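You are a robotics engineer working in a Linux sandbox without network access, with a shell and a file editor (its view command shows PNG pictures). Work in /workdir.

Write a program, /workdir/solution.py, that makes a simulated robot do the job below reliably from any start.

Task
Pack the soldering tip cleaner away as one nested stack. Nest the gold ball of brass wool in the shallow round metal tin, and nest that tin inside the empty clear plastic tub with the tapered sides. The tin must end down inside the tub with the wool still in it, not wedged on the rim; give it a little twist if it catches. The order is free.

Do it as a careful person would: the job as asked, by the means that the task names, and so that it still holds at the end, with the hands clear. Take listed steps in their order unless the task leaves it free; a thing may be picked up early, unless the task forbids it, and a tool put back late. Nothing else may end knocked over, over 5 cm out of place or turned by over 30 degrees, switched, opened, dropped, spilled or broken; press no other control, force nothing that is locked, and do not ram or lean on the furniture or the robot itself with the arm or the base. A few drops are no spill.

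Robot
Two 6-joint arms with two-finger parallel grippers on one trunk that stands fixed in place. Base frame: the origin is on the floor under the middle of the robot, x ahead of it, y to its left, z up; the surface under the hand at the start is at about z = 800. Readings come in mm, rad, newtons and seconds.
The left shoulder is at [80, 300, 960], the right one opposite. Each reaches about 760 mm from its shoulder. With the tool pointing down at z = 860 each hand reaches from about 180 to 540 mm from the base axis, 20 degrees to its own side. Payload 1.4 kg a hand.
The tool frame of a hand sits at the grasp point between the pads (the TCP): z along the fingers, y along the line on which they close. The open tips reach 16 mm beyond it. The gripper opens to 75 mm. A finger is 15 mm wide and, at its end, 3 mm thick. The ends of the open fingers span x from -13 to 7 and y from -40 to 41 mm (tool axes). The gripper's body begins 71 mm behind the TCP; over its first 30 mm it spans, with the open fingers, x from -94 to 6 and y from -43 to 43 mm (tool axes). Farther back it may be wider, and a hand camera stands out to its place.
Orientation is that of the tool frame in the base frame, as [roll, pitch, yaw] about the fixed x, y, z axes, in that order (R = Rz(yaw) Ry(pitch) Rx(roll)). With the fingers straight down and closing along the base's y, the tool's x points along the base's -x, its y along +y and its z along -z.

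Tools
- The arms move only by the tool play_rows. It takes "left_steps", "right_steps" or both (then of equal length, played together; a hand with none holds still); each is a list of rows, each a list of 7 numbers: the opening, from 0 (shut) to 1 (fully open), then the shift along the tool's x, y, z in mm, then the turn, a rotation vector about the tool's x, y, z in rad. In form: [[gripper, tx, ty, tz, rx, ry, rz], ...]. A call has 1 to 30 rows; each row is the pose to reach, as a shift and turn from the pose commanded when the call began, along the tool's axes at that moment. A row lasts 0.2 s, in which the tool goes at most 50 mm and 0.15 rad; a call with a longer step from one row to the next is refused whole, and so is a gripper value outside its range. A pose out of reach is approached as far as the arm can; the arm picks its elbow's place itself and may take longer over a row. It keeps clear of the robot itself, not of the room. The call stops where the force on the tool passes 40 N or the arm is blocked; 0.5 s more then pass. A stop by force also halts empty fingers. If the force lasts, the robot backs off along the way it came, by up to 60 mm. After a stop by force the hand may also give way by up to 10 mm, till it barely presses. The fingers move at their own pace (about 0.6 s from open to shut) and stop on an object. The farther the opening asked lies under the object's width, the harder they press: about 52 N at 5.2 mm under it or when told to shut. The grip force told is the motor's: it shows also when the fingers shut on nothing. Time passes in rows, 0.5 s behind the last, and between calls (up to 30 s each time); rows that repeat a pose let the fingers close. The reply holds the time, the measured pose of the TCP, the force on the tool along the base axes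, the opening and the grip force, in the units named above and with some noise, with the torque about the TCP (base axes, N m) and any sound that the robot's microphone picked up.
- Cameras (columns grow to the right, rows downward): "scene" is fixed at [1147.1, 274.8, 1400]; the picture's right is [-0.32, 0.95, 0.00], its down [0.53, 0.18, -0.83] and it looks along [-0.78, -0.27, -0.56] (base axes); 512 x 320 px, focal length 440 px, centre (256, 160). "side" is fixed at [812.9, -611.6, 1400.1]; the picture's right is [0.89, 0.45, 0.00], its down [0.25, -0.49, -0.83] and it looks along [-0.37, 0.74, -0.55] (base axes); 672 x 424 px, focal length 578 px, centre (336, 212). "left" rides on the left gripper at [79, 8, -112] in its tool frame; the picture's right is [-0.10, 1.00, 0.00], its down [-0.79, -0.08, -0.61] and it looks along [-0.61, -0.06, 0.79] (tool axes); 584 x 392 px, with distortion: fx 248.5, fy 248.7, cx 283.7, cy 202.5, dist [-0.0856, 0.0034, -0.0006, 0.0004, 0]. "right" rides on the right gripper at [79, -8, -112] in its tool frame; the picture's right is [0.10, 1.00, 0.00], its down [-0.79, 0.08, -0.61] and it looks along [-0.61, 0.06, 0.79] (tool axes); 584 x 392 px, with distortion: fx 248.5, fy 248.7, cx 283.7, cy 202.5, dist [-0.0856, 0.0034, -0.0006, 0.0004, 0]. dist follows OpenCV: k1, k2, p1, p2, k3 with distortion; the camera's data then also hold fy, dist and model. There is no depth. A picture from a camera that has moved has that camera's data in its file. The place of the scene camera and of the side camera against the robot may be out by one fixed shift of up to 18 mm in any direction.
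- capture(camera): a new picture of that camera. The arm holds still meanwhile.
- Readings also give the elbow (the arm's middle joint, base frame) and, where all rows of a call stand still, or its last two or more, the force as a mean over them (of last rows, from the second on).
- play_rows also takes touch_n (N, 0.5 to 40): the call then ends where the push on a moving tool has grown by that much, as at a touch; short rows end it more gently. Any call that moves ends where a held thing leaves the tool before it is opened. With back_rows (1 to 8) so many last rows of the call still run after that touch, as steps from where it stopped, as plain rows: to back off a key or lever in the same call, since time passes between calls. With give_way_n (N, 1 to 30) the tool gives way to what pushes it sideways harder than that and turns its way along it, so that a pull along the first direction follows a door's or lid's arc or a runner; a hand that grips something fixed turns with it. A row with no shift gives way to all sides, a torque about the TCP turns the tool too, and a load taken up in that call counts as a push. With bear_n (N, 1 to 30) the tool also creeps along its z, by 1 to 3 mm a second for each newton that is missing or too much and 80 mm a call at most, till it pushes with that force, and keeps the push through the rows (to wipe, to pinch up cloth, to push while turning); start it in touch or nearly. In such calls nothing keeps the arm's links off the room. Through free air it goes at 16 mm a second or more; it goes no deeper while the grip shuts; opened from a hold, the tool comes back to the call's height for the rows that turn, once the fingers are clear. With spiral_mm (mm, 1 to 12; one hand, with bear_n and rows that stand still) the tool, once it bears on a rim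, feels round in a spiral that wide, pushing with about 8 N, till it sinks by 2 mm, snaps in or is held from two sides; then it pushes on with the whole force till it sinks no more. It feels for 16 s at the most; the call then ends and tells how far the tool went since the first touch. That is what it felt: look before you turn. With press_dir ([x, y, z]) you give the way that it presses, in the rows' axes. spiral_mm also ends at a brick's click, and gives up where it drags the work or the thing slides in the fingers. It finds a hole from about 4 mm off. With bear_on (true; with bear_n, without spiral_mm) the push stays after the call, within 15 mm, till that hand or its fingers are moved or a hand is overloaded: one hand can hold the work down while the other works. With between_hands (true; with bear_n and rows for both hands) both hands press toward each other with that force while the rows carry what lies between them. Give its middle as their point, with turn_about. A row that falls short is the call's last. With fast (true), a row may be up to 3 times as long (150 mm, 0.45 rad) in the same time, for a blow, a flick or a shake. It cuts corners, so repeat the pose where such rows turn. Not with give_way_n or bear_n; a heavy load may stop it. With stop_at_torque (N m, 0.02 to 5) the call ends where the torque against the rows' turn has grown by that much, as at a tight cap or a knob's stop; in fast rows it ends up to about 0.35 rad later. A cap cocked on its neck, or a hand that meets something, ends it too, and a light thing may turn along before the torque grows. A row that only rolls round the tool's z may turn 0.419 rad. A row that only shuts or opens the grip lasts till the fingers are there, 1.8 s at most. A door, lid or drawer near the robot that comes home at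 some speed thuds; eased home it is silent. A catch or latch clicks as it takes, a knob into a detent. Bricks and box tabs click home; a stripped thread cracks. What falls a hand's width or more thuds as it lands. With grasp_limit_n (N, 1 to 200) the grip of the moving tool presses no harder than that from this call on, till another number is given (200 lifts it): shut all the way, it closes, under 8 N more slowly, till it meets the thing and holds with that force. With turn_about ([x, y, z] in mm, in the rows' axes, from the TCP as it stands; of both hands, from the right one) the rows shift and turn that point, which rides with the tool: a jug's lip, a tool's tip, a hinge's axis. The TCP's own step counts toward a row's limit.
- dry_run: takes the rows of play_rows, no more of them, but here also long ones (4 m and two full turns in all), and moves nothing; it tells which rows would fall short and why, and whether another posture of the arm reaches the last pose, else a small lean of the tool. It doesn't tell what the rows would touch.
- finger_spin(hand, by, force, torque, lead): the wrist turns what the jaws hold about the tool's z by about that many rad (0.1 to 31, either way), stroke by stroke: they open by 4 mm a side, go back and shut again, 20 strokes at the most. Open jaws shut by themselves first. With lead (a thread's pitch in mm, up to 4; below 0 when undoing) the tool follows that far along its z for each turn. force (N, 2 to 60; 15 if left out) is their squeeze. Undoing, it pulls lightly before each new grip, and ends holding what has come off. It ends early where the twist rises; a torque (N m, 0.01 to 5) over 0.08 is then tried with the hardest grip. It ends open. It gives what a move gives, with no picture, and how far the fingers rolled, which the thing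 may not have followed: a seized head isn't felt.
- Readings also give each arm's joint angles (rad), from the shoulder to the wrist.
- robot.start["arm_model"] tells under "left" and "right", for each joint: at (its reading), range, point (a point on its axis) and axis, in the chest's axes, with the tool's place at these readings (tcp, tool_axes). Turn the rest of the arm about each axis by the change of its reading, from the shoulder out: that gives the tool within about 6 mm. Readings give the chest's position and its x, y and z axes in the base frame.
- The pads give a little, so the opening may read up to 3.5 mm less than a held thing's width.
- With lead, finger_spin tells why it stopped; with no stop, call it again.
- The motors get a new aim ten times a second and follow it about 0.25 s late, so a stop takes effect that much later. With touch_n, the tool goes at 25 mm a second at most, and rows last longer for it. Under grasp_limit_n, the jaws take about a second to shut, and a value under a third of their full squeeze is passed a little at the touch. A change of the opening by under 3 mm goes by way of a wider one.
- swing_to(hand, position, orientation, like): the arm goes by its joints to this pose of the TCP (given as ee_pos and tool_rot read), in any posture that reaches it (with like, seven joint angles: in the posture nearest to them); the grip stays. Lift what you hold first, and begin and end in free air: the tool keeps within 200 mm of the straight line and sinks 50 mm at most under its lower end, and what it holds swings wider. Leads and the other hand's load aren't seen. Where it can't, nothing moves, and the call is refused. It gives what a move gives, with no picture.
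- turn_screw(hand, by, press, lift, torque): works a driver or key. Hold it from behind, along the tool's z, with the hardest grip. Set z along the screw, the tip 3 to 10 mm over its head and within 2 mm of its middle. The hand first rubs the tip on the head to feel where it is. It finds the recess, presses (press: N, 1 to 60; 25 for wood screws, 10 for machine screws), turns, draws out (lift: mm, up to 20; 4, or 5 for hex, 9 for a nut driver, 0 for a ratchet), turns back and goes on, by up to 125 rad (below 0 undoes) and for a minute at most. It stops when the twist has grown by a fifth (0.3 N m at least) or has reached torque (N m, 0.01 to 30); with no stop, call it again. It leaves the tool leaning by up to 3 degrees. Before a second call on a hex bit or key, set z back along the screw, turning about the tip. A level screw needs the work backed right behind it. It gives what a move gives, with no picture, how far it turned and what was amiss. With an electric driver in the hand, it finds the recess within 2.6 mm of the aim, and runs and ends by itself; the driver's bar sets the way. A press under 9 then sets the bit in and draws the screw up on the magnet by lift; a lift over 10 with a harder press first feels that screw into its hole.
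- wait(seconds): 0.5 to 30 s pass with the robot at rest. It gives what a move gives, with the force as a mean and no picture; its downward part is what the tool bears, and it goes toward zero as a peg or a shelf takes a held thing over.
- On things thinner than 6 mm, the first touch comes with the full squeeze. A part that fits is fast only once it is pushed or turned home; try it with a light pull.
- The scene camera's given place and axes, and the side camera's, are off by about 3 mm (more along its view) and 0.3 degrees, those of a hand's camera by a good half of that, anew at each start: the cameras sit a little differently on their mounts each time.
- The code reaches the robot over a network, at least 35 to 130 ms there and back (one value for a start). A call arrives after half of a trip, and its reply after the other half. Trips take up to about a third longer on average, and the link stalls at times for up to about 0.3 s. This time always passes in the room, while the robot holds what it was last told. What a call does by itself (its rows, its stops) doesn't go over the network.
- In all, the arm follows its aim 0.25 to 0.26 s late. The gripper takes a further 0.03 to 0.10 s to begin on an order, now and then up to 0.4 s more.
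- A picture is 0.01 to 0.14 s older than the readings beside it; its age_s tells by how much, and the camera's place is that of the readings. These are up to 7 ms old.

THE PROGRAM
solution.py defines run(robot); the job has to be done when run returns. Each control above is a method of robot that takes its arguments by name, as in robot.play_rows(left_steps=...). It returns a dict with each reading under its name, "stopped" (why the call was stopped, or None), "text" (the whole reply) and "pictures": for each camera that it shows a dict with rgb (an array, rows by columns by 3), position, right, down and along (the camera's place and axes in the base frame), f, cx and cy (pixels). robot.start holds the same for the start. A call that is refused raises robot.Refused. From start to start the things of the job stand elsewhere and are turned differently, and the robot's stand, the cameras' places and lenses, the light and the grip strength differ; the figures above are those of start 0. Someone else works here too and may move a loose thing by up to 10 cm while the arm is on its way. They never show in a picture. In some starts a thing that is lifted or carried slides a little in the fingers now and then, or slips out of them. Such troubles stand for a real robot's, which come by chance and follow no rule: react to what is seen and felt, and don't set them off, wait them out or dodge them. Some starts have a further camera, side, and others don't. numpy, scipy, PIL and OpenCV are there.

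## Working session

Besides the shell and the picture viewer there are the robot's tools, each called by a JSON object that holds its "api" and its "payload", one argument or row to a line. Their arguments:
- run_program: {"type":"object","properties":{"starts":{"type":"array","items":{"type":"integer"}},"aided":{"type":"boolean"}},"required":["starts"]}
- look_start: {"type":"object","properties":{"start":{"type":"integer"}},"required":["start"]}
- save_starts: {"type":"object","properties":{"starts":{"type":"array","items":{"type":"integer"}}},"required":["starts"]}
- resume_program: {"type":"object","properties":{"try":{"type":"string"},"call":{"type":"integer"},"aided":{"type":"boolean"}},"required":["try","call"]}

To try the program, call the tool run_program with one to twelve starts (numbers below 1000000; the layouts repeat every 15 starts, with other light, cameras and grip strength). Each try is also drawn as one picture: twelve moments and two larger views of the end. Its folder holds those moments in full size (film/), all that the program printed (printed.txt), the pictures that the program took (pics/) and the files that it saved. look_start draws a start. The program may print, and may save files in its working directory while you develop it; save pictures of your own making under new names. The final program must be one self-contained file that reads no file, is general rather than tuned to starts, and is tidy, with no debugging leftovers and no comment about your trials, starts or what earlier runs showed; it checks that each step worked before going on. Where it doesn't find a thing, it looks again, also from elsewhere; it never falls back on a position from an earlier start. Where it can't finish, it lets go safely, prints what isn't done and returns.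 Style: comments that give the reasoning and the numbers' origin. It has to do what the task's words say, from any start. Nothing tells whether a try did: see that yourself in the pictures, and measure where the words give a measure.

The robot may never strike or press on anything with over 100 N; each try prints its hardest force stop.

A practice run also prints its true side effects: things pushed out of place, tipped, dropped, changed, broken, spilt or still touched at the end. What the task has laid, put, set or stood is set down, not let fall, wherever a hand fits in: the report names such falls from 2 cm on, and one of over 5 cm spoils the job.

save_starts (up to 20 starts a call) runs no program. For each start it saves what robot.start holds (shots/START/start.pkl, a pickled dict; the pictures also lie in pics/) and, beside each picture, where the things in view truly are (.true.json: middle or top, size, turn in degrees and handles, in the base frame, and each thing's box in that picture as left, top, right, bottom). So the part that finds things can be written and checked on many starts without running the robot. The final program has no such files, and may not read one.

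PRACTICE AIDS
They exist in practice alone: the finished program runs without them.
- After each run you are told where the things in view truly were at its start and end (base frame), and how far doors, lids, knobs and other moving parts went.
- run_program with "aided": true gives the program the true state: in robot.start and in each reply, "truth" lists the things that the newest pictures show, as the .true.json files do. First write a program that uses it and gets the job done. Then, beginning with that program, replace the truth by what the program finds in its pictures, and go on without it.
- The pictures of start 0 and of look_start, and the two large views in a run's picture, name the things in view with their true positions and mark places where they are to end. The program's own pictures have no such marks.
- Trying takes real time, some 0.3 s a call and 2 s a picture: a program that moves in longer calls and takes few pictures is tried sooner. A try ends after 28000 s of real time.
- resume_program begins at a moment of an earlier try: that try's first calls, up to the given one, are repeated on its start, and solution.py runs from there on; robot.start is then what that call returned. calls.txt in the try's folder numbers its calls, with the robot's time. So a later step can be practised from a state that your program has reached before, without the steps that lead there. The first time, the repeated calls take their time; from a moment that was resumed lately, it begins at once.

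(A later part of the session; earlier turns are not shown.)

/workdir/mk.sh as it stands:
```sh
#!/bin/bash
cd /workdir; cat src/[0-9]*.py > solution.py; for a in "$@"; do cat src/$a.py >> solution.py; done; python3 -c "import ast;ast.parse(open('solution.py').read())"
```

```bash
cd /workdir && cat src/40_arm.py src/45_load.py
```

```text
# -------------------------------------------------------------------------------------------- arms

OPEN = 75.0


class Arm:
    """One arm: kinematics, moves that allow for the joints' friction, and its camera.

    `aim` holds the commanded joint angles and `way` the sense in which each joint last turned.
    Poses are true ones, as the mount has them, unless they are called read.
    """

    BASE, SHOULDER, ELBOW, WRIST = range(4)
    # How far each joint's command must lead it to overcome its friction; taken on the low side,
    # as a step that falls short does less harm than one that overshoots.
    BAND = np.array([1.9, 13.0, 8.0, 4.5, 3.0, 4.0]) * 1e-3
    # In free air the hand sticks for 10 mm of command at most, and trails its command by up to 25.
    # The arm gives by 0.3 N a millimetre, so these limits press with under 10 N.
    STALL, PRESS = 14.0, 36.0

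    def __init__(self, robot, side):
        self.robot, self.side, self.reply = robot, side, robot.start
        model = robot.start["arm_model"][side]
        self.used = [i for i, (low, high) in enumerate(model["range"]) if high > low]
        chest = np.array(robot.start["chest position"], float)
        self.home = np.array(model["at"])[self.used]
        self.limits = np.array(model["range"])[self.used]
        self.limits[self.ELBOW, 0] = 0.3  # Keeps the elbow from passing through straight.
        self.points = np.array(model["point"])[self.used] + chest
        self.hinges = unit(np.array(model["axis"])[self.used])
        self.model_tcp = np.array(model["tcp"]) + chest
        self.model_axes = Rotation.from_matrix(np.array(model["tool_axes"]).T).as_matrix()
        self.aim, self.way = self.joints(), np.zeros(6)
        self.opening = 1.0
        self.mount = Mount(self.read_axes)
        self.rest = self.tcp
        self.base = self.points[0] * FLAT

    @property
    def read_tcp(self):
        return np.array(self.reply[self.side + "_ee_pos"], float)

    @property
    def read_axes(self):
        return Rotation.from_euler("xyz", self.reply[self.side + "_tool_rot"]).as_matrix()

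    @property
    def tcp(self):
        return self.mount.true_pose(self.read_tcp, self.read_axes)[0]

    @property
    def axes(self):
        return self.mount.true_pose(self.read_tcp, self.read_axes)[1]

    @property
    def width(self):
        return self.reply[self.side + "_gripper_width"]

    def azimuth(self, point):
        return np.arctan2(*(point - self.base)[1::-1])

    def forward(self, q):
        """Read TCP, tool axes and Jacobian at these joint angles."""
        rot, shift, hinges, points = np.eye(3), np.zeros(3), [], []
        for point, hinge, angle in zip(self.points, self.hinges, q - self.home):
            points.append(rot @ point + shift)
            hinges.append(rot @ hinge)
            rot = rot @ turn(hinge * angle)
            shift = points[-1] - rot @ point
        tcp = rot @ self.model_tcp + shift
        return tcp, rot @ self.model_axes, np.c_[np.cross(hinges, tcp - np.array(points)), hinges].T

    def inverse(self, tcp, axes, q):
        """Joint angles for a read pose, sought from q by damped Newton steps, and whether they reach it."""
        weight = np.array([1, 1, 1, 200, 200, 200.0])  # A turn counts by the hand's length.
        for _ in range(40):
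            p, rot, jac = self.forward(q)
            miss = np.r_[tcp - p, turn_vector(axes @ rot.T)] * weight
            if np.abs(miss).max() < 0.01:
                return q, True
            jac = jac * weight[:, None]
            step = np.linalg.solve(jac.T @ jac + 4 * np.eye(6), jac.T @ miss)
            q = np.clip(q + step * min(1, 0.4 / np.abs(step).max()), *self.limits.T)
        return q, False

    def joints(self):
        """The joint angles that give the read pose, which is finer than the joints' own readings."""
        read = np.array(self.reply[self.side + "_joint angles"])[self.used]
        return self.inverse(self.read_tcp, self.read_axes, read)[0]

    def follow(self, path):
        """Plays joint-space waypoints. A joint that turns back is first led across its dead band."""
        q, aims = self.joints(), [self.aim]
        lead = self.aim - q
        for goal in path:
            way = np.where(np.abs(goal - q) > 0.0005, np.sign(goal - q), self.way)
            lead = np.where(way != self.way, way * self.BAND, lead)
            q, self.way = goal, way
            step = q + lead - aims[-1]
            shift, swing = np.linalg.norm((self.forward(q)[2] @ step).reshape(2, 3), axis=1)
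            # Within a row's 50 mm and 0.15 rad; a joint that turns faster leaves the hand swaying.
            parts = int(max(shift / 45, swing / 0.13, np.abs(step).max() / 0.1)) + 1
            aims += list(np.linspace(aims[-1], q + lead, parts + 1)[1:])
        for first in range(1, len(aims), 29):
            self.play(aims[first:first + 29])

    def play(self, aims):
        """One call, with a row for each set of joint angles and one more to come to rest."""
        base, base_axes, _ = self.forward(self.aim)
        rows = [[float(v) for v in (self.opening, *base_axes.T @ (tcp - base), *turn_vector(base_axes.T @ axes))]
                for tcp, axes, _ in map(self.forward, aims + aims[-1:])]
        self.reply = self.robot.play_rows(**{self.side + "_steps": rows})
        self.aim = aims[-1]
        if self.reply["stopped"]:  # The command is then set to the measured pose.
            self.aim, self.way = self.joints(), np.zeros(6)
            raise Trouble(f"the {self.side} arm was stopped: {self.reply['stopped']}")

    def move(self, tcp, axes, pace=25.0):
        """Straight to a pose at `pace` mm a row; False if the way leaves the arm's reach."""
        start, start_axes = self.tcp, self.axes
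        q = first = self.joints()
        swing = turn_vector(axes @ start_axes.T)
        count = int(max(np.linalg.norm(tcp - start) / pace, np.linalg.norm(swing) / 0.09)) + 1
        path = []
        for share in np.arange(1, count + 1) / count:
            pose = self.mount.read_pose(start + (tcp - start) * share, turn(swing * share) @ start_axes)
            q, reached = self.inverse(*pose, q)
            if not reached:
                break
            path.append(q)
        if path:
            self.follow(path)
            # A joint that has turned by more than its band now rests at that band's edge.
            q = self.joints()
            self.aim = np.where(np.abs(q - first) > 0.02, q + self.way * self.BAND, self.aim)
        return len(path) == count

    def nudge(self, shift, rising=False):
        """Shifts the TCP by base, shoulder and wrist alone, the shoulder going one way only.

        Near full stretch a millimetre through the elbow needs a large counter-turn of the
        shoulder, whose dead band then throws the hand up or down by a centimetre. A turn of base
        or wrist that is worth under a millimetre is left out: it would only make them hunt.
        """
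        q, joints = self.joints(), [self.BASE, self.SHOULDER, self.WRIST]
        step = np.zeros(6)
        for _ in range(3):
            p, _, jac = self.forward(q + step)
            step[joints] += np.linalg.solve(jac[:3, joints], self.read_tcp + shift - p)
        step[self.SHOULDER] *= (step[self.SHOULDER] * jac[2, self.SHOULDER] > 0) == rising
        step[self.BASE] *= abs(step[self.BASE]) > 0.0012
        step[self.WRIST] *= abs(step[self.WRIST]) > 0.005
        count = int(np.linalg.norm(shift) / 8) + 1
        if step.any():
            self.follow([q + step * (k + 1) / count for k in range(count)])

    def lift(self, height):
        """Straight up till the TCP is at this height."""
        for _ in range(4):
            if self.tcp[2] < height - 2:
                self.nudge(UP * (height - self.tcp[2]), rising=True)

    def sink(self, goal, within=1.2):
        """Down to the goal in short steps, centring on the way; False if the hand is held up.

        The force reading is too coarse for so light a touch, so a touch is told by the hand no
        longer following. Once level with the goal, it has four more steps to centre itself.
        """
        level = stalled = 0
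        for _ in range(60):
            tcp = self.tcp
            miss = goal - tcp
            if level or miss[2] > -1.0:
                level += 1
                if apart(goal, tcp) < within or level > 4:
                    return True
            if stalled > self.STALL or self.read_tcp[2] - self.forward(self.aim)[0][2] > self.PRESS:
                break
            down = 0.0 if level else np.clip(-miss[2] / 2.5, 2.0, 5.0)
            self.nudge(np.clip(0.8 * miss * FLAT, -2.5, 2.5) - UP * down)
            stalled = stalled + down if tcp[2] - self.tcp[2] < 1.0 else 0
        return False

    def grip(self, width, force=None):
        """Sets the opening; three rows give the fingers their 0.6 s."""
        self.opening = float(np.clip(width / OPEN, 0, 1))
        options = {} if force is None else {"grasp_limit_n": force}
        self.reply = self.robot.play_rows(**{self.side + "_steps": [[self.opening] + [0.0] * 6] * 3}, **options)

    def look(self):
        view = View(self.robot.capture(camera=self.side)["pictures"][self.side], self.read_tcp, self.read_axes)
        view.carry(self.tcp, self.axes)
        view.hide_hand(self.tcp, self.axes, self.width)
        return view


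class Load:
    """A thing in the fingers, and where it sits in them."""

    SLIDE = 25  # How far a slide is sought, in pixels: the whole length of the grip.

    def __init__(self, arm, shape, foot, origin):
        self.arm, self.shape, self.origin = arm, shape, origin
        self.tool, self.width = arm.axes, arm.width
        self.yaw = np.arctan2(self.tool[1, 2], self.tool[0, 2])
        self.offset, self.axis = self.tool.T @ (foot - arm.tcp), self.tool.T @ UP
        self.pixel = self.patch = None

    @property
    def foot(self):
        return self.arm.tcp + self.arm.axes @ self.offset

    def held(self):
        """The fingers are still told to shut, so they close in as soon as the thing has gone."""
        return abs(self.arm.width - self.width) < 3

    def face(self, view):
        """The wool's upper front edge in the picture: its pixel, and the pixels to a millimetre downward."""
        point = self.foot + UP * (self.shape.height - 5) + unit((view.place - self.foot) * FLAT) * 22
        pixel = view.project(point)
        return np.round(pixel).astype(int), view.project(point - UP) - pixel

    def measure(self, view, foot, reach, depth):
        """Fits the seat to the outline, and keeps the face's look to tell later slides by."""
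        arm = self.arm
        foot, axis, _ = fit(view, self.shape, foot, arm.axes @ self.axis, reach=reach, depth=depth)
        self.offset, self.axis = arm.axes.T @ (foot - arm.tcp), arm.axes.T @ axis
        self.pixel = self.face(view)[0]
        self.patch = view.patch(self.pixel, 30, 11)

    def look(self):
        """Gives a view with the load masked out, and measures the seat again if the load has slid.

        The outline is not fitted anew each time: over a vessel, that one's rim would draw it astray.
        """
        arm = self.arm
        view = arm.look()
        if not self.held():
            raise Trouble(f"the {self.shape.name} has slipped out of the fingers")
        if self.patch is not None:
            around = view.patch(self.pixel, 30 + self.SLIDE, 11 + self.SLIDE)
            _, worth, _, corner = cv2.minMaxLoc(cv2.matchTemplate(around, self.patch, cv2.TM_CCOEFF_NORMED))
            down = self.face(view)[1]
            slide = (np.array(corner) - self.SLIDE) @ down / (down @ down)
            if worth < 0.45:  # Changing glints alone leave a correlation of two thirds.
                self.measure(view, self.foot, 10.0, 0.5)
            elif abs(slide) > 1:
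                self.measure(view, self.foot - UP * slide, 2.0, 0.5)
        view.hide_thing(self.shape, self.foot, arm.axes @ self.axis)
        return view

    def sink(self, foot, within):
        return self.arm.sink(foot - self.arm.axes @ self.offset, within)

    def twist(self, angle):
        """Turns the load about its own upright axis."""
        axes = turn(UP * angle) @ self.arm.axes
        self.arm.move(self.foot - axes @ self.offset, axes)
```

```bash
cd /workdir && cat src/50_job.py; cat src/dev.py
```

```text
# ----------------------------------------------------------------------------------------- the job

TIP = np.array([6.0, 0.0, 16.0])  # Between the lowest corners of the leaning fingers, in tool axes.
# The fingertips go halfway down a thing: the pads then span its widest part, and the tin hangs
# far enough below them to be let go low in the tub.
GRIP_HEIGHT = 13.0
SQUEEZE = 25.0  # N, half the full grip: ample for a few tens of grams, and gentle on a thin tin.
# More upright, the camera no longer sees under the load; flatter, its housing meets the table.
STEEPEST, FLATTEST = np.radians(30), np.radians(58)
# The outer faces of the open fingers and the lower edges of the camera's housing, in tool axes.
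HAND = np.array([(6, y * (41 + 0.2 * s), 16 - s) for s in (0, 15, 30, 45, 60) for y in (-1, 1)]
                + [(x, y, z) for x, z in ((92, -105), (100, -130)) for y in (-35, 0, 35)])
# Survey poses: radius and inward azimuth about the shoulder, height over the table, inward yaw, lean.
# They lie up to 130 mm apart, along all three axes, which is what calibrating the mount needs.
SURVEY = [(367, 0.19, 190, 0.3, 0.62), (444, 0.39, 190, 0.45, 0.65),
          (471, 0.30, 140, 0.45, 0.8), (444, 0.135, 150, 0.5, 0.82)]
# The part of the table that is searched, as middle and half sizes: from where the survey's sight
# begins to the end of the reach. The hand hangs 3 mm under its reading, so things seem that high.
FIELD = np.array([610.0, 0.0, TABLE + 3]), (190, 330)
NESTED = 20.0  # Things whose feet are nearer than this stand one in the other.
ATTEMPTS = 12


def state(stages, scores):
    """The things that stand apart on the table, by their scores; the first of them has the wool."""
    wool, full, stack = stages
    if scores[stack] > 0.11:  # Wool at that height within a tub's outline; nothing else scores 0.08.
        return (stack,)
    if scores[full] > 0.35 * (scores[wool] + scores[TIN]):  # A full tin scores 0.7 of either part.
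        return full, TUB
    return wool, TIN, TUB


class Job:
    """The two arms, of which one works at a time, and where the things were last seen."""

    def __init__(self, robot):
        self.arms = [Arm(robot, side) for side in ("right", "left")]
        self.arm = self.load = None
        self.places, self.views = {}, []
        self.setbacks = 0

    # Moving about

    def use(self, arm):
        """Makes this the working arm; the other one goes back to its own side first."""
        if self.arm is not arm:
            self.park()
        self.arm = arm
        if not arm.mount.known:
            self.survey()

    def rise(self):
        """Up till the fingertips and the camera are well over the tub's 47 mm."""
        self.arm.lift(TABLE + 90)

    def park(self):
        """Draws the hand up and back, then takes it to above where it began."""
        if self.arm:
            self.rise()
            arm, self.arm = self.arm, None
            arm.move(arm.tcp * FLAT + UP * (TABLE + 150) - heading(arm.azimuth(arm.tcp)) * 70, arm.axes)
            arm.move(arm.rest + UP * 60, tool_axes(0.0, 0.3), pace=35.0)

    # Looking

    def look(self):
        return self.load.look() if self.load else self.arm.look()

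    def look_from(self, radius, azimuth, height, yaw, tilt):
        arm = self.arm
        self.rise()
        arm.move(arm.base + heading(azimuth) * radius + UP * (TABLE + height), tool_axes(yaw, tilt), pace=35.0)
        return self.look()

    def survey(self):
        """Views of the whole field, each time from a little elsewhere; they also calibrate the hand."""
        arm = self.arm
        inward = -np.sign(arm.base[1])
        swing = (0.0, 0.15, -0.15)[self.setbacks % 3]
        self.views = [self.look_from(radius, inward * (azimuth + swing), height, inward * (yaw + swing), tilt)
                      for radius, azimuth, height, yaw, tilt in SURVEY]
        arm.mount.calibrate(self.views)

    def take_stock(self):
        """Finds the things and how far they are packed; gives the shapes of the wool's three stages.

        The second arm looks too where the first leaves a doubt. From this far off a thing scores a
        little less, and each is looked at more closely before it is touched.
        """
        scores, feet = {}, {}
        for arm in sorted(self.arms, key=lambda arm: arm is not self.arm):
            known = arm.mount.known
            self.use(arm)
            if known:
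                self.survey()
            for shape in (TIN, TUB, *CURLS_UP, *CURLS_DOWN):
                score, foot = search(self.views, shape, *FIELD)
                if score >= scores.get(shape, 0.0):
                    scores[shape], feet[shape] = score, foot
            trust = {shape: min(1.0, score / (0.9 * shape.enough)) for shape, score in scores.items()}
            stages = max(CURLS_UP, CURLS_DOWN, key=lambda stages: trust[state(stages, scores)[0]])
            self.places = {shape: feet[shape] for shape in state(stages, scores)}
            if all(trust[shape] == 1.0 for shape in self.places):
                break
        return stages

    def locate(self, shape):
        """Looks at a thing from 80 mm before it and 140 mm up, if need be also from either side."""
        arm, place = self.arm, self.places[shape]
        azimuth, radius = arm.azimuth(place), np.clip(apart(place, arm.base) - 80, 330, 560)
        for aside in (0.0, 0.12, -0.12):
            view = self.look_from(radius, azimuth + aside, 140, azimuth - 1.5 * aside, 0.7)
            foot = spot(view, shape, place, 18.0)
            if foot is not None:
                self.places[shape] = foot
                return view
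        raise Trouble(f"the {shape.name} is out of sight")

    def follow(self, shape):
        """Brings a thing's place up to date; gives its shift, endless if the hand had to step back for it."""
        foot = spot(self.look(), shape, self.places[shape], 11.0)
        if foot is None:
            self.locate(shape)
            return np.inf
        shift = apart(foot, self.places[shape])
        self.places[shape] = foot
        return shift

    # Planning

    @staticmethod
    def least_tilt(arm, tip, yaw):
        """The most upright lean with which this arm's fingertips reach a point.

        Near straight the elbow makes the hand wander by a centimetre, so it stays bent by 1.1 rad;
        only as the lean runs out may it stretch to 0.7.
        """
        def reaches(tilt):
            axes = tool_axes(yaw, tilt)
            q, reached = arm.inverse(*arm.mount.read_pose(tip - axes @ TIP, axes), arm.home)
            return reached and q[arm.ELBOW] > np.interp(np.degrees(tilt), (42, 50, 58), (1.1, 0.9, 0.7))

        low, high = STEEPEST, FLATTEST + 0.25
        for _ in range(7):
            middle = (low + high) / 2
            low, high = (low, middle) if reaches(middle) else (middle, high)
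        return high

    def stance(self, arm, foot, low, high):
        """Cost, yaw and lean for fingertips between two heights over a foot.

        The hand comes straight from the shoulder unless it then has under 5 mm of room beside another
        thing of the job; a millimetre of that costs as much as 2 degrees of lean. After repeated
        setbacks it tries coming from one side.
        """
        others = [(shape, place) for shape, place in self.places.items() if apart(place, foot) > NESTED]
        favourite = (0.0, 0.0, 0.4, -0.4)[self.setbacks % 4]
        options = []
        for skew in sorted((0.0, 0.2, -0.2, 0.4, -0.4, 0.7, -0.7, 1.0, -1.0), key=lambda s: abs(s - favourite)):
            yaw = arm.azimuth(foot) + skew
            tilt = self.least_tilt(arm, foot + UP * high, yaw)
            hand = foot + UP * low + (HAND - TIP) @ tool_axes(yaw, tilt).T
            room = min([5.0] + [apart(point, place) - shape.radius for shape, place in others for point in hand
                                if point[2] < place[2] + shape.height + 4])
            options.append((tilt + (5 - room) * 0.03 + (tilt > FLATTEST), yaw, tilt))
            if room == 5 and tilt < FLATTEST:
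                break
        return min(options)

    def plan(self, arm, shape, goal, rim):
        """Cost, the yaws at both ends and the one lean that keeps the load level; None out of reach."""
        start = self.stance(arm, self.places[shape], GRIP_HEIGHT, GRIP_HEIGHT + 25)
        end = self.stance(arm, goal, max(GRIP_HEIGHT, rim - 15), GRIP_HEIGHT + rim + 22)
        tilt = max(start[2], end[2])
        return (max(start[0], end[0]), start[1], end[1], tilt) if tilt < FLATTEST else None

    def free_spot(self, near):
        """A bare place on the table, a hand's width from the other things, that both arms reach with ease."""
        feet = grid(np.arange(500.0, 650, 12), np.arange(-120.0, 121, 12), [FIELD[0][2]])
        fits = np.all([apart(feet, arm.base) < 635 for arm in self.arms]
                      + [apart(feet, place) > shape.radius + 60 for shape, place in self.places.items()], 0)
        if not fits.any():
            raise Trouble("there is no room to set anything down")
        feet = feet[fits]
        return feet[np.argmax(bareness(self.views, feet) - apart(feet, near) / 1500)]

    def in_tub(self, shape):
        """Whether this is the tub or stands in it."""
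        return shape.radius == TUB.radius or TUB in self.places and apart(self.places[shape], self.places[TUB]) < NESTED

    # Handling

    def pick(self, shape, yaw, tilt):
        """Comes down on a thing in stages, with a look at each, and takes it across its diameter.

        From one look to the next a thing seems to shift by 10 mm at most, and by less once the hand
        only sinks. The open fingers have 7 mm to spare on either side of the tin.
        """
        arm = self.arm
        axes, tips = tool_axes(yaw, tilt), UP * GRIP_HEIGHT + heading(yaw)
        arm.grip(OPEN)
        for back, up in ((15, 65), (2, 35)):
            arm.move(self.places[shape] + tips + UP * up - heading(yaw) * back - axes @ TIP, axes, pace=15.0)
            if self.follow(shape) > 15:
                raise Trouble(f"the {shape.name} has been moved")
        for up in (19, 1, 1, 1):  # The last step tends to end a millimetre low.
            goal = self.places[shape] + tips + UP * up - arm.axes @ TIP
            if arm.tcp[2] < goal[2] - 3:
                arm.lift(goal[2] + 8)
            if not arm.sink(goal, within=2.0):
                raise Trouble(f"the hand met something on its way down to the {shape.name}")
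            if self.follow(shape) > 7:
                raise Trouble(f"the {shape.name} has been moved")
            miss = self.places[shape] + tips - arm.tcp - arm.axes @ TIP
            if abs(miss[2]) < 3.5 and apart(miss, 0) < 5:
                break
        arm.grip(0, SQUEEZE)
        if abs(arm.width - (2 * shape.radius - 1)) > 3:  # The pads give by about a millimetre.
            raise Trouble(f"the fingers closed to {arm.width:.0f} mm, not on the {shape.name}")
        foot = self.places.pop(shape)
        self.load = Load(arm, shape, foot, foot)
        self.load.measure(arm.look(), foot, 10.0, 2.0)

    def carry(self, goal, yaw):
        """Up, then level to above the goal, over the tin's height or, if that is near, the tub's.

        The 22 mm of clearance are twice what the hand may sag on the way.
        """
        arm, load = self.arm, self.load
        path = np.linspace(load.foot, goal, 20)
        top = max([TIN.height] + [shape.height for shape, at in self.places.items() if apart(path, at).min() < 100])
        foot = goal + UP * (top + 22)
        arm.lift(arm.tcp[2] + foot[2] - load.foot[2])
        axes = turn(UP * (yaw - load.yaw)) @ load.tool
        if not arm.move(foot - axes @ load.offset, axes, pace=12.0):
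            raise Trouble(f"the {arm.side} arm cannot carry the {load.shape.name} that far")

    def aim(self, vessel, yaw, ahead):
        """Brings the load to 7 mm over the vessel's rim, where a last look must find the vessel unmoved.

        It goes up and comes anew if it is far off, touches, or would have to go sideways at the rim.
        """
        load, centred, clear = self.load, False, True
        self.carry(self.places[vessel], yaw)
        for _ in range(8):
            shift = self.follow(vessel)
            goal = self.places[vessel] + heading(yaw) * ahead + UP * (vessel.height + 7)
            if not clear or apart(load.foot, goal) > (4 if load.foot[2] < goal[2] - 6 else 15):
                centred, clear = False, True
                self.carry(self.places[vessel], yaw)
            elif centred and shift < 2.5:
                load.sink(goal, within=1.2)
                return
            else:
                centred = clear = load.sink(goal, within=2.0)
        raise Trouble(f"the {load.shape.name} does not come to rest over the {vessel.name}")

    def lower_into(self, vessel, yaw):
        """Lowers the load as far as the fingers can go with it; 6 mm past the rim it is surely in.

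        A camera judges distance worst, so further goes are aimed nearer and farther. In the tub the
        load goes 3 mm beyond the middle, to leave room for the fingers that lean over the near rim.
        """
        arm, load = self.arm, self.load
        for ahead in np.array([0.0, -3.5, 3.5]) + 3.0 * (vessel is TUB):
            self.aim(vessel, yaw, ahead)
            floor, tips = self.places[vessel] + heading(yaw) * ahead, (arm.tcp + arm.axes @ TIP - load.foot)[2]
            if vessel is TUB:
                # The fingers widen backward: at this depth, less with more lean, they near the tub's rim.
                depth = 30.5 - 0.38 * np.degrees(np.arccos(-arm.axes[2, 2]))
                height, twists = max(5.0, vessel.height - depth - tips), (0.0, 0.12, -0.12)
            else:
                # There is no room for the fingers beside the wool, so they stop 4 mm over the tin's rim.
                height, twists = np.clip(vessel.height + 4 - tips, 12.0, 18.0), (0.0,)
            for twist in twists:
                if twist:
                    load.twist(twist)
                if load.sink(floor + UP * height, within=3.0) or load.foot[2] < floor[2] + vessel.height - 6:
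                    return
        raise Trouble(f"the {load.shape.name} does not go into the {vessel.name}")

    def release(self, vessel):
        """Lets go inside a vessel, and leaves it only when the fingers are felt to be free.

        In the tub they have room to open by 2 mm a side. They are free if they open fully, or if they
        can then close past the load's width; else they hold it again and try a little higher.
        """
        arm, width = self.arm, self.arm.width
        for _ in range(6):
            arm.grip(max(width + 4.5, 60.0) if self.in_tub(vessel) else OPEN)
            if arm.width > OPEN - 3:
                break
            arm.grip(width - 3.5, 2 * SQUEEZE)
            if arm.width < width - 2.5:
                break
            arm.lift(arm.tcp[2] + 5)
        else:
            raise Trouble(f"the fingers are jammed in the {vessel.name}")
        self.load = None
        self.rise()
        arm.grip(OPEN)

    def set_down(self, foot, yaw):
        """Lowers the load till it stands on the table, and lets go."""
        if apart(self.load.foot, foot) > 8:
            self.carry(foot, yaw)
        self.load.sink(foot - UP * 3, within=5.0)
        self.places[self.load.shape], self.load = foot, None
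        self.arm.grip(OPEN)
        self.rise()

    def fetch(self, shape, vessel, place=None):
        """Picks a thing up with the arm that best reaches both it and the vessel, or else the place.

        Gives the yaw for the far end, or None if neither arm can do it.
        """
        def plan(arm):
            return self.plan(arm, shape, *((self.places[vessel], vessel.height) if vessel else (place, 0.0)))

        for arm in sorted(filter(plan, self.arms), key=plan):
            self.use(arm)
            for thing in filter(None, (vessel, shape)):
                self.locate(thing)
            if plan(arm):
                _, yaw, far_yaw, tilt = plan(arm)
                self.pick(shape, yaw, tilt)
                return far_yaw
        return None

    def transfer(self, shape, vessel):
        """Puts a thing into a vessel, by way of the middle of the table if no arm reaches both."""
        yaw = self.fetch(shape, vessel)
        if yaw is None:
            halfway = self.free_spot(self.places[shape])
            yaw = self.fetch(shape, None, halfway)
            if yaw is not None:
                self.set_down(halfway, yaw)
                yaw = self.fetch(shape, vessel)
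        if yaw is None:
            raise Trouble(f"the {shape.name} or the {vessel.name} is out of reach")
        self.lower_into(vessel, yaw)
        self.release(vessel)

    # Checking and putting right

    def check_seat(self, wool, vessel):
        """Makes sure that the wool is down in the tin. If it is stuck aslant, it is taken out again."""
        view = self.locate(vessel)
        if not wool_seated(view, vessel, self.places[vessel]):
            self.unwedge(wool, vessel)
            raise Trouble("the wool was not down in the tin")

    def unwedge(self, wool, vessel):
        """Takes the wool by what stands out of the tin, and sets it on the table."""
        clear = self.free_spot(self.places[vessel])
        self.use(min(self.arms, key=lambda arm: apart(self.places[vessel], arm.base) - 30 * (arm is self.arm)))
        self.locate(vessel)
        arm, foot, height = self.arm, self.places[vessel], vessel.patch[1] + 2
        _, yaw, tilt = self.stance(arm, foot, height, height + 42)
        axes, tips = tool_axes(yaw, tilt), foot + UP * height + heading(yaw) * 4
        arm.grip(66.0 if self.in_tub(vessel) else OPEN)
        arm.move(tips + UP * 50 - axes @ TIP, axes, pace=15.0)
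        arm.sink(tips - arm.axes @ TIP)
        arm.grip(2 * wool.radius - 5, SQUEEZE)  # No farther, so as not to pinch the tin's rim instead.
        if abs(arm.width - 2 * wool.radius) > 3.5:
            raise Trouble("the fingers do not get hold of the wedged wool")
        # Aslant, its lowest edge lies 24 mm under the fingertips.
        self.load = Load(arm, wool, foot + UP * (height - 24), clear)
        self.set_down(clear, yaw + arm.azimuth(clear) - arm.azimuth(foot))

    def recover(self):
        """Leaves the hand empty and clear of the table; a load goes back where it came from."""
        load = self.load
        if load and load.held():
            taken = any(apart(load.origin, place) < shape.radius + 45 for shape, place in self.places.items())
            self.set_down(self.free_spot(load.origin) if taken else load.origin, load.yaw)
        self.let_go()

    def let_go(self):
        """Lowers what the hand still holds till that stands on something, and lets go.

        The fingers open fully only once they are up, as they may be inside the tub.
        """
        if self.load and self.load.held():
            self.load.sink(self.load.foot * FLAT + UP * TABLE, within=10.0)
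        self.load = None
        if self.arm:
            self.arm.grip(self.arm.width + 6)
            self.rise()
            self.arm.grip(OPEN)

    def work(self):
        """Does whatever is still to do; raises Trouble unless the stack is then seen to be complete.

        The wool goes first: in the open the fingers have more room at the tin than inside the tub.
        """
        wool, full, stack = self.take_stock()
        if wool in self.places:
            self.transfer(wool, TIN)
            self.places[full] = self.places.pop(TIN)
        if full in self.places:
            if not self.in_tub(full):
                self.check_seat(wool, full)
                self.transfer(full, TUB)
            self.places = {stack: self.places[TUB]}
        self.check_seat(wool, stack)


def attempt(robot, *steps):
    """Runs the steps in turn; gives the trouble that ended them, or None."""
    try:
        for step in steps:
            step()
    except (Trouble, robot.Refused) as trouble:
        return trouble
    return None


def run(robot):
    job = Job(robot)
    for setbacks in range(ATTEMPTS):
        job.setbacks = setbacks
        trouble = attempt(robot, job.work)
        if trouble is None:
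            break
        if attempt(robot, job.recover):
            attempt(robot, job.let_go)
    attempt(robot, job.let_go, job.park)
    if trouble:
        print(f"Not done: the wool, tin and tub are not one stack, as {trouble}.")
    else:
        print("The wool is in the tin, and the tin is in the tub.")

import pickle, sys as _sys
class Rec:
    """dev only: records calls, readings and truth"""
    def __init__(s, robot):
        s.r=robot; s.start=robot.start; s.Refused=robot.Refused; s.log=[]; s.th={}; s.lines=[]; s.note('start',{},robot.start)
    def note(s,name,kw,r):
        t=r.get('truth') or []
        if isinstance(t,dict): t=t['things']
        for x in t: s.th[x['name']]=x
        if name=='start': r={k:v for k,v in r.items() if k!='pictures'}
        s.log.append(dict(name=name,kw=kw,tag=_where(),reply={k:v for k,v in r.items() if k!='truth'},truth={k:dict(v) for k,v in s.th.items() if k in _N}))
    def __getattr__(s,name):
        def f(**kw):
            r=getattr(s.r,name)(**kw); s.note(name,kw,r); return r
        return f
    def T(s,n): return np.array(s.th[_N['wtu'.index(n)]]['centre'],float)
    def ts(s): return ' '.join(f"{n[-3:]}{'%d,%d,%d'%tuple(s.th[n]['centre'])}/{s.th[n]['tilt']}" for n in _N if n in s.th)
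    def say(s,*a): s.lines.append(' '.join(str(x) for x in (len(s.log)-1,*a)))
    def save(s):
        pickle.dump(s.log,open('log.pkl','wb')); open('notes.txt','w').write('\n'.join(s.lines)+'\n')
_N=('brass wool','tip cleaner tin','plastic tub')
def _where():
    f=_sys._getframe(1)
    while f:
        if f.f_code.co_name in('survey','locate','pick','aim','lower_into','release','set_down','recover','park','work','unwedge','let_go'): return f.f_code.co_name
        f=f.f_back
    return ''
KEY=dict(zip((TIN,TUB,*CURLS_UP,*CURLS_DOWN),'tuwtuwtu')); NM=dict(zip(KEY,'tin tub wool full stack wool^ full^ stack^'.split()))
def _err(sh,f):
    k=KEY[sh]
    return (f-R.T(k)-{'w':-13,'t':-12.4,'u':-23.6}[k]*UP).round(1) if _N['wtu'.index(k)] in R.th else f.round()
def _wrap(o,name,after):
    g=o[name] if isinstance(o,dict) else getattr(o,name)
    def f(*a,**k):
        r=g(*a,**k); after(r,*a,**k); return r
    o.__setitem__(name,f) if isinstance(o,dict) else setattr(o,name,f)
def _looked(v,s):
    v.entry=R.log[-1]; v.entry.update(view=dict(place=v.place.copy(),axes=v.axes.copy()),tcp=s.tcp,tool=s.axes,width=s.width,error=s.mount.error)
def _cal(r,m,views):
    R.say('mount',np.degrees(m.error).round(1))
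    for v in views:
        tool=v.axes@v.seat[1].T; v.entry.update(view=dict(place=v.place.copy(),axes=v.axes.copy()),tool=tool,tcp=v.place-tool@v.seat[0])
def _seat(s):
    d=s.arm.tcp+s.arm.axes@TIP-s.foot; return 'tips up %.1f fwd %.1f lat %.1f w %.1f'%(d[2],d@unit(s.arm.axes[:,2]*FLAT),d@s.arm.axes[:,1],s.arm.width)
_wrap(Arm,'look',_looked); _wrap(Mount,'calibrate',_cal)
_wrap(globals(),'fit',lambda r,v,sh,*a,**k:R.say('   fit',_where(),NM[sh],_err(sh,r[0]),np.degrees(r[1][:2]).round(1),round(r[2],2),round(float(likeness(v,sh,r[0][None],1.0)[0]),2)))
_wrap(globals(),'search',lambda r,vs,sh,*a:R.say('  search',len(vs),NM[sh],round(r[0],2),_err(sh,r[1])))
_wrap(globals(),'wool_seated',lambda r,*a:R.say('seated',r,R.ts()))
_wrap(Job,'pick',lambda r,s,sh,yaw,tilt:R.say('PICKED',NM[sh],s.arm.side,'tilt',round(np.degrees(tilt)),'skew %.1f'%(yaw-s.arm.azimuth(s.arm.tcp)),_seat(s.load),R.ts()))
_wrap(Job,'aim',lambda r,s,*a:R.say('aimed',_seat(s.load),R.ts()))
_wrap(Load,'sink',lambda r,s,foot,within:R.say('sunk',r,(s.foot-foot).round(1),R.ts()))
_wrap(Job,'release',lambda r,s,*a:R.say('RELEASED',R.ts()))
_wrap(Job,'take_stock',lambda r,s:R.say('STOCK',[NM[k] for k in s.places]))
_wrap(Job,'set_down',lambda r,s,*a:R.say('SET DOWN',R.ts()))
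_mt=cv2.matchTemplate
def _match(*a):
    m=_mt(*a); _,w,_,c=cv2.minMaxLoc(m); R.say('   match %.2f'%w,np.array(c)-25); return m
cv2.matchTemplate=_match
def _trouble(s,*a): Exception.__init__(s,*a); R.say('TROUBLE',_where(),a[0][:90],R.ts()); print('T:',a[0][:70])
Trouble.__init__=_trouble
_run=run
def run(robot):
    global R
    R=Rec(robot)
    try: _run(R)
    finally: R.say('END',R.ts()); R.save()
```

```bash
cd /workdir && ./mk.sh dev && wc -l solution.py && ls runs | tail -5
```

```text
1243 solution.py
023_start8
023_start9
024_start3
025_start3
026_start5
```

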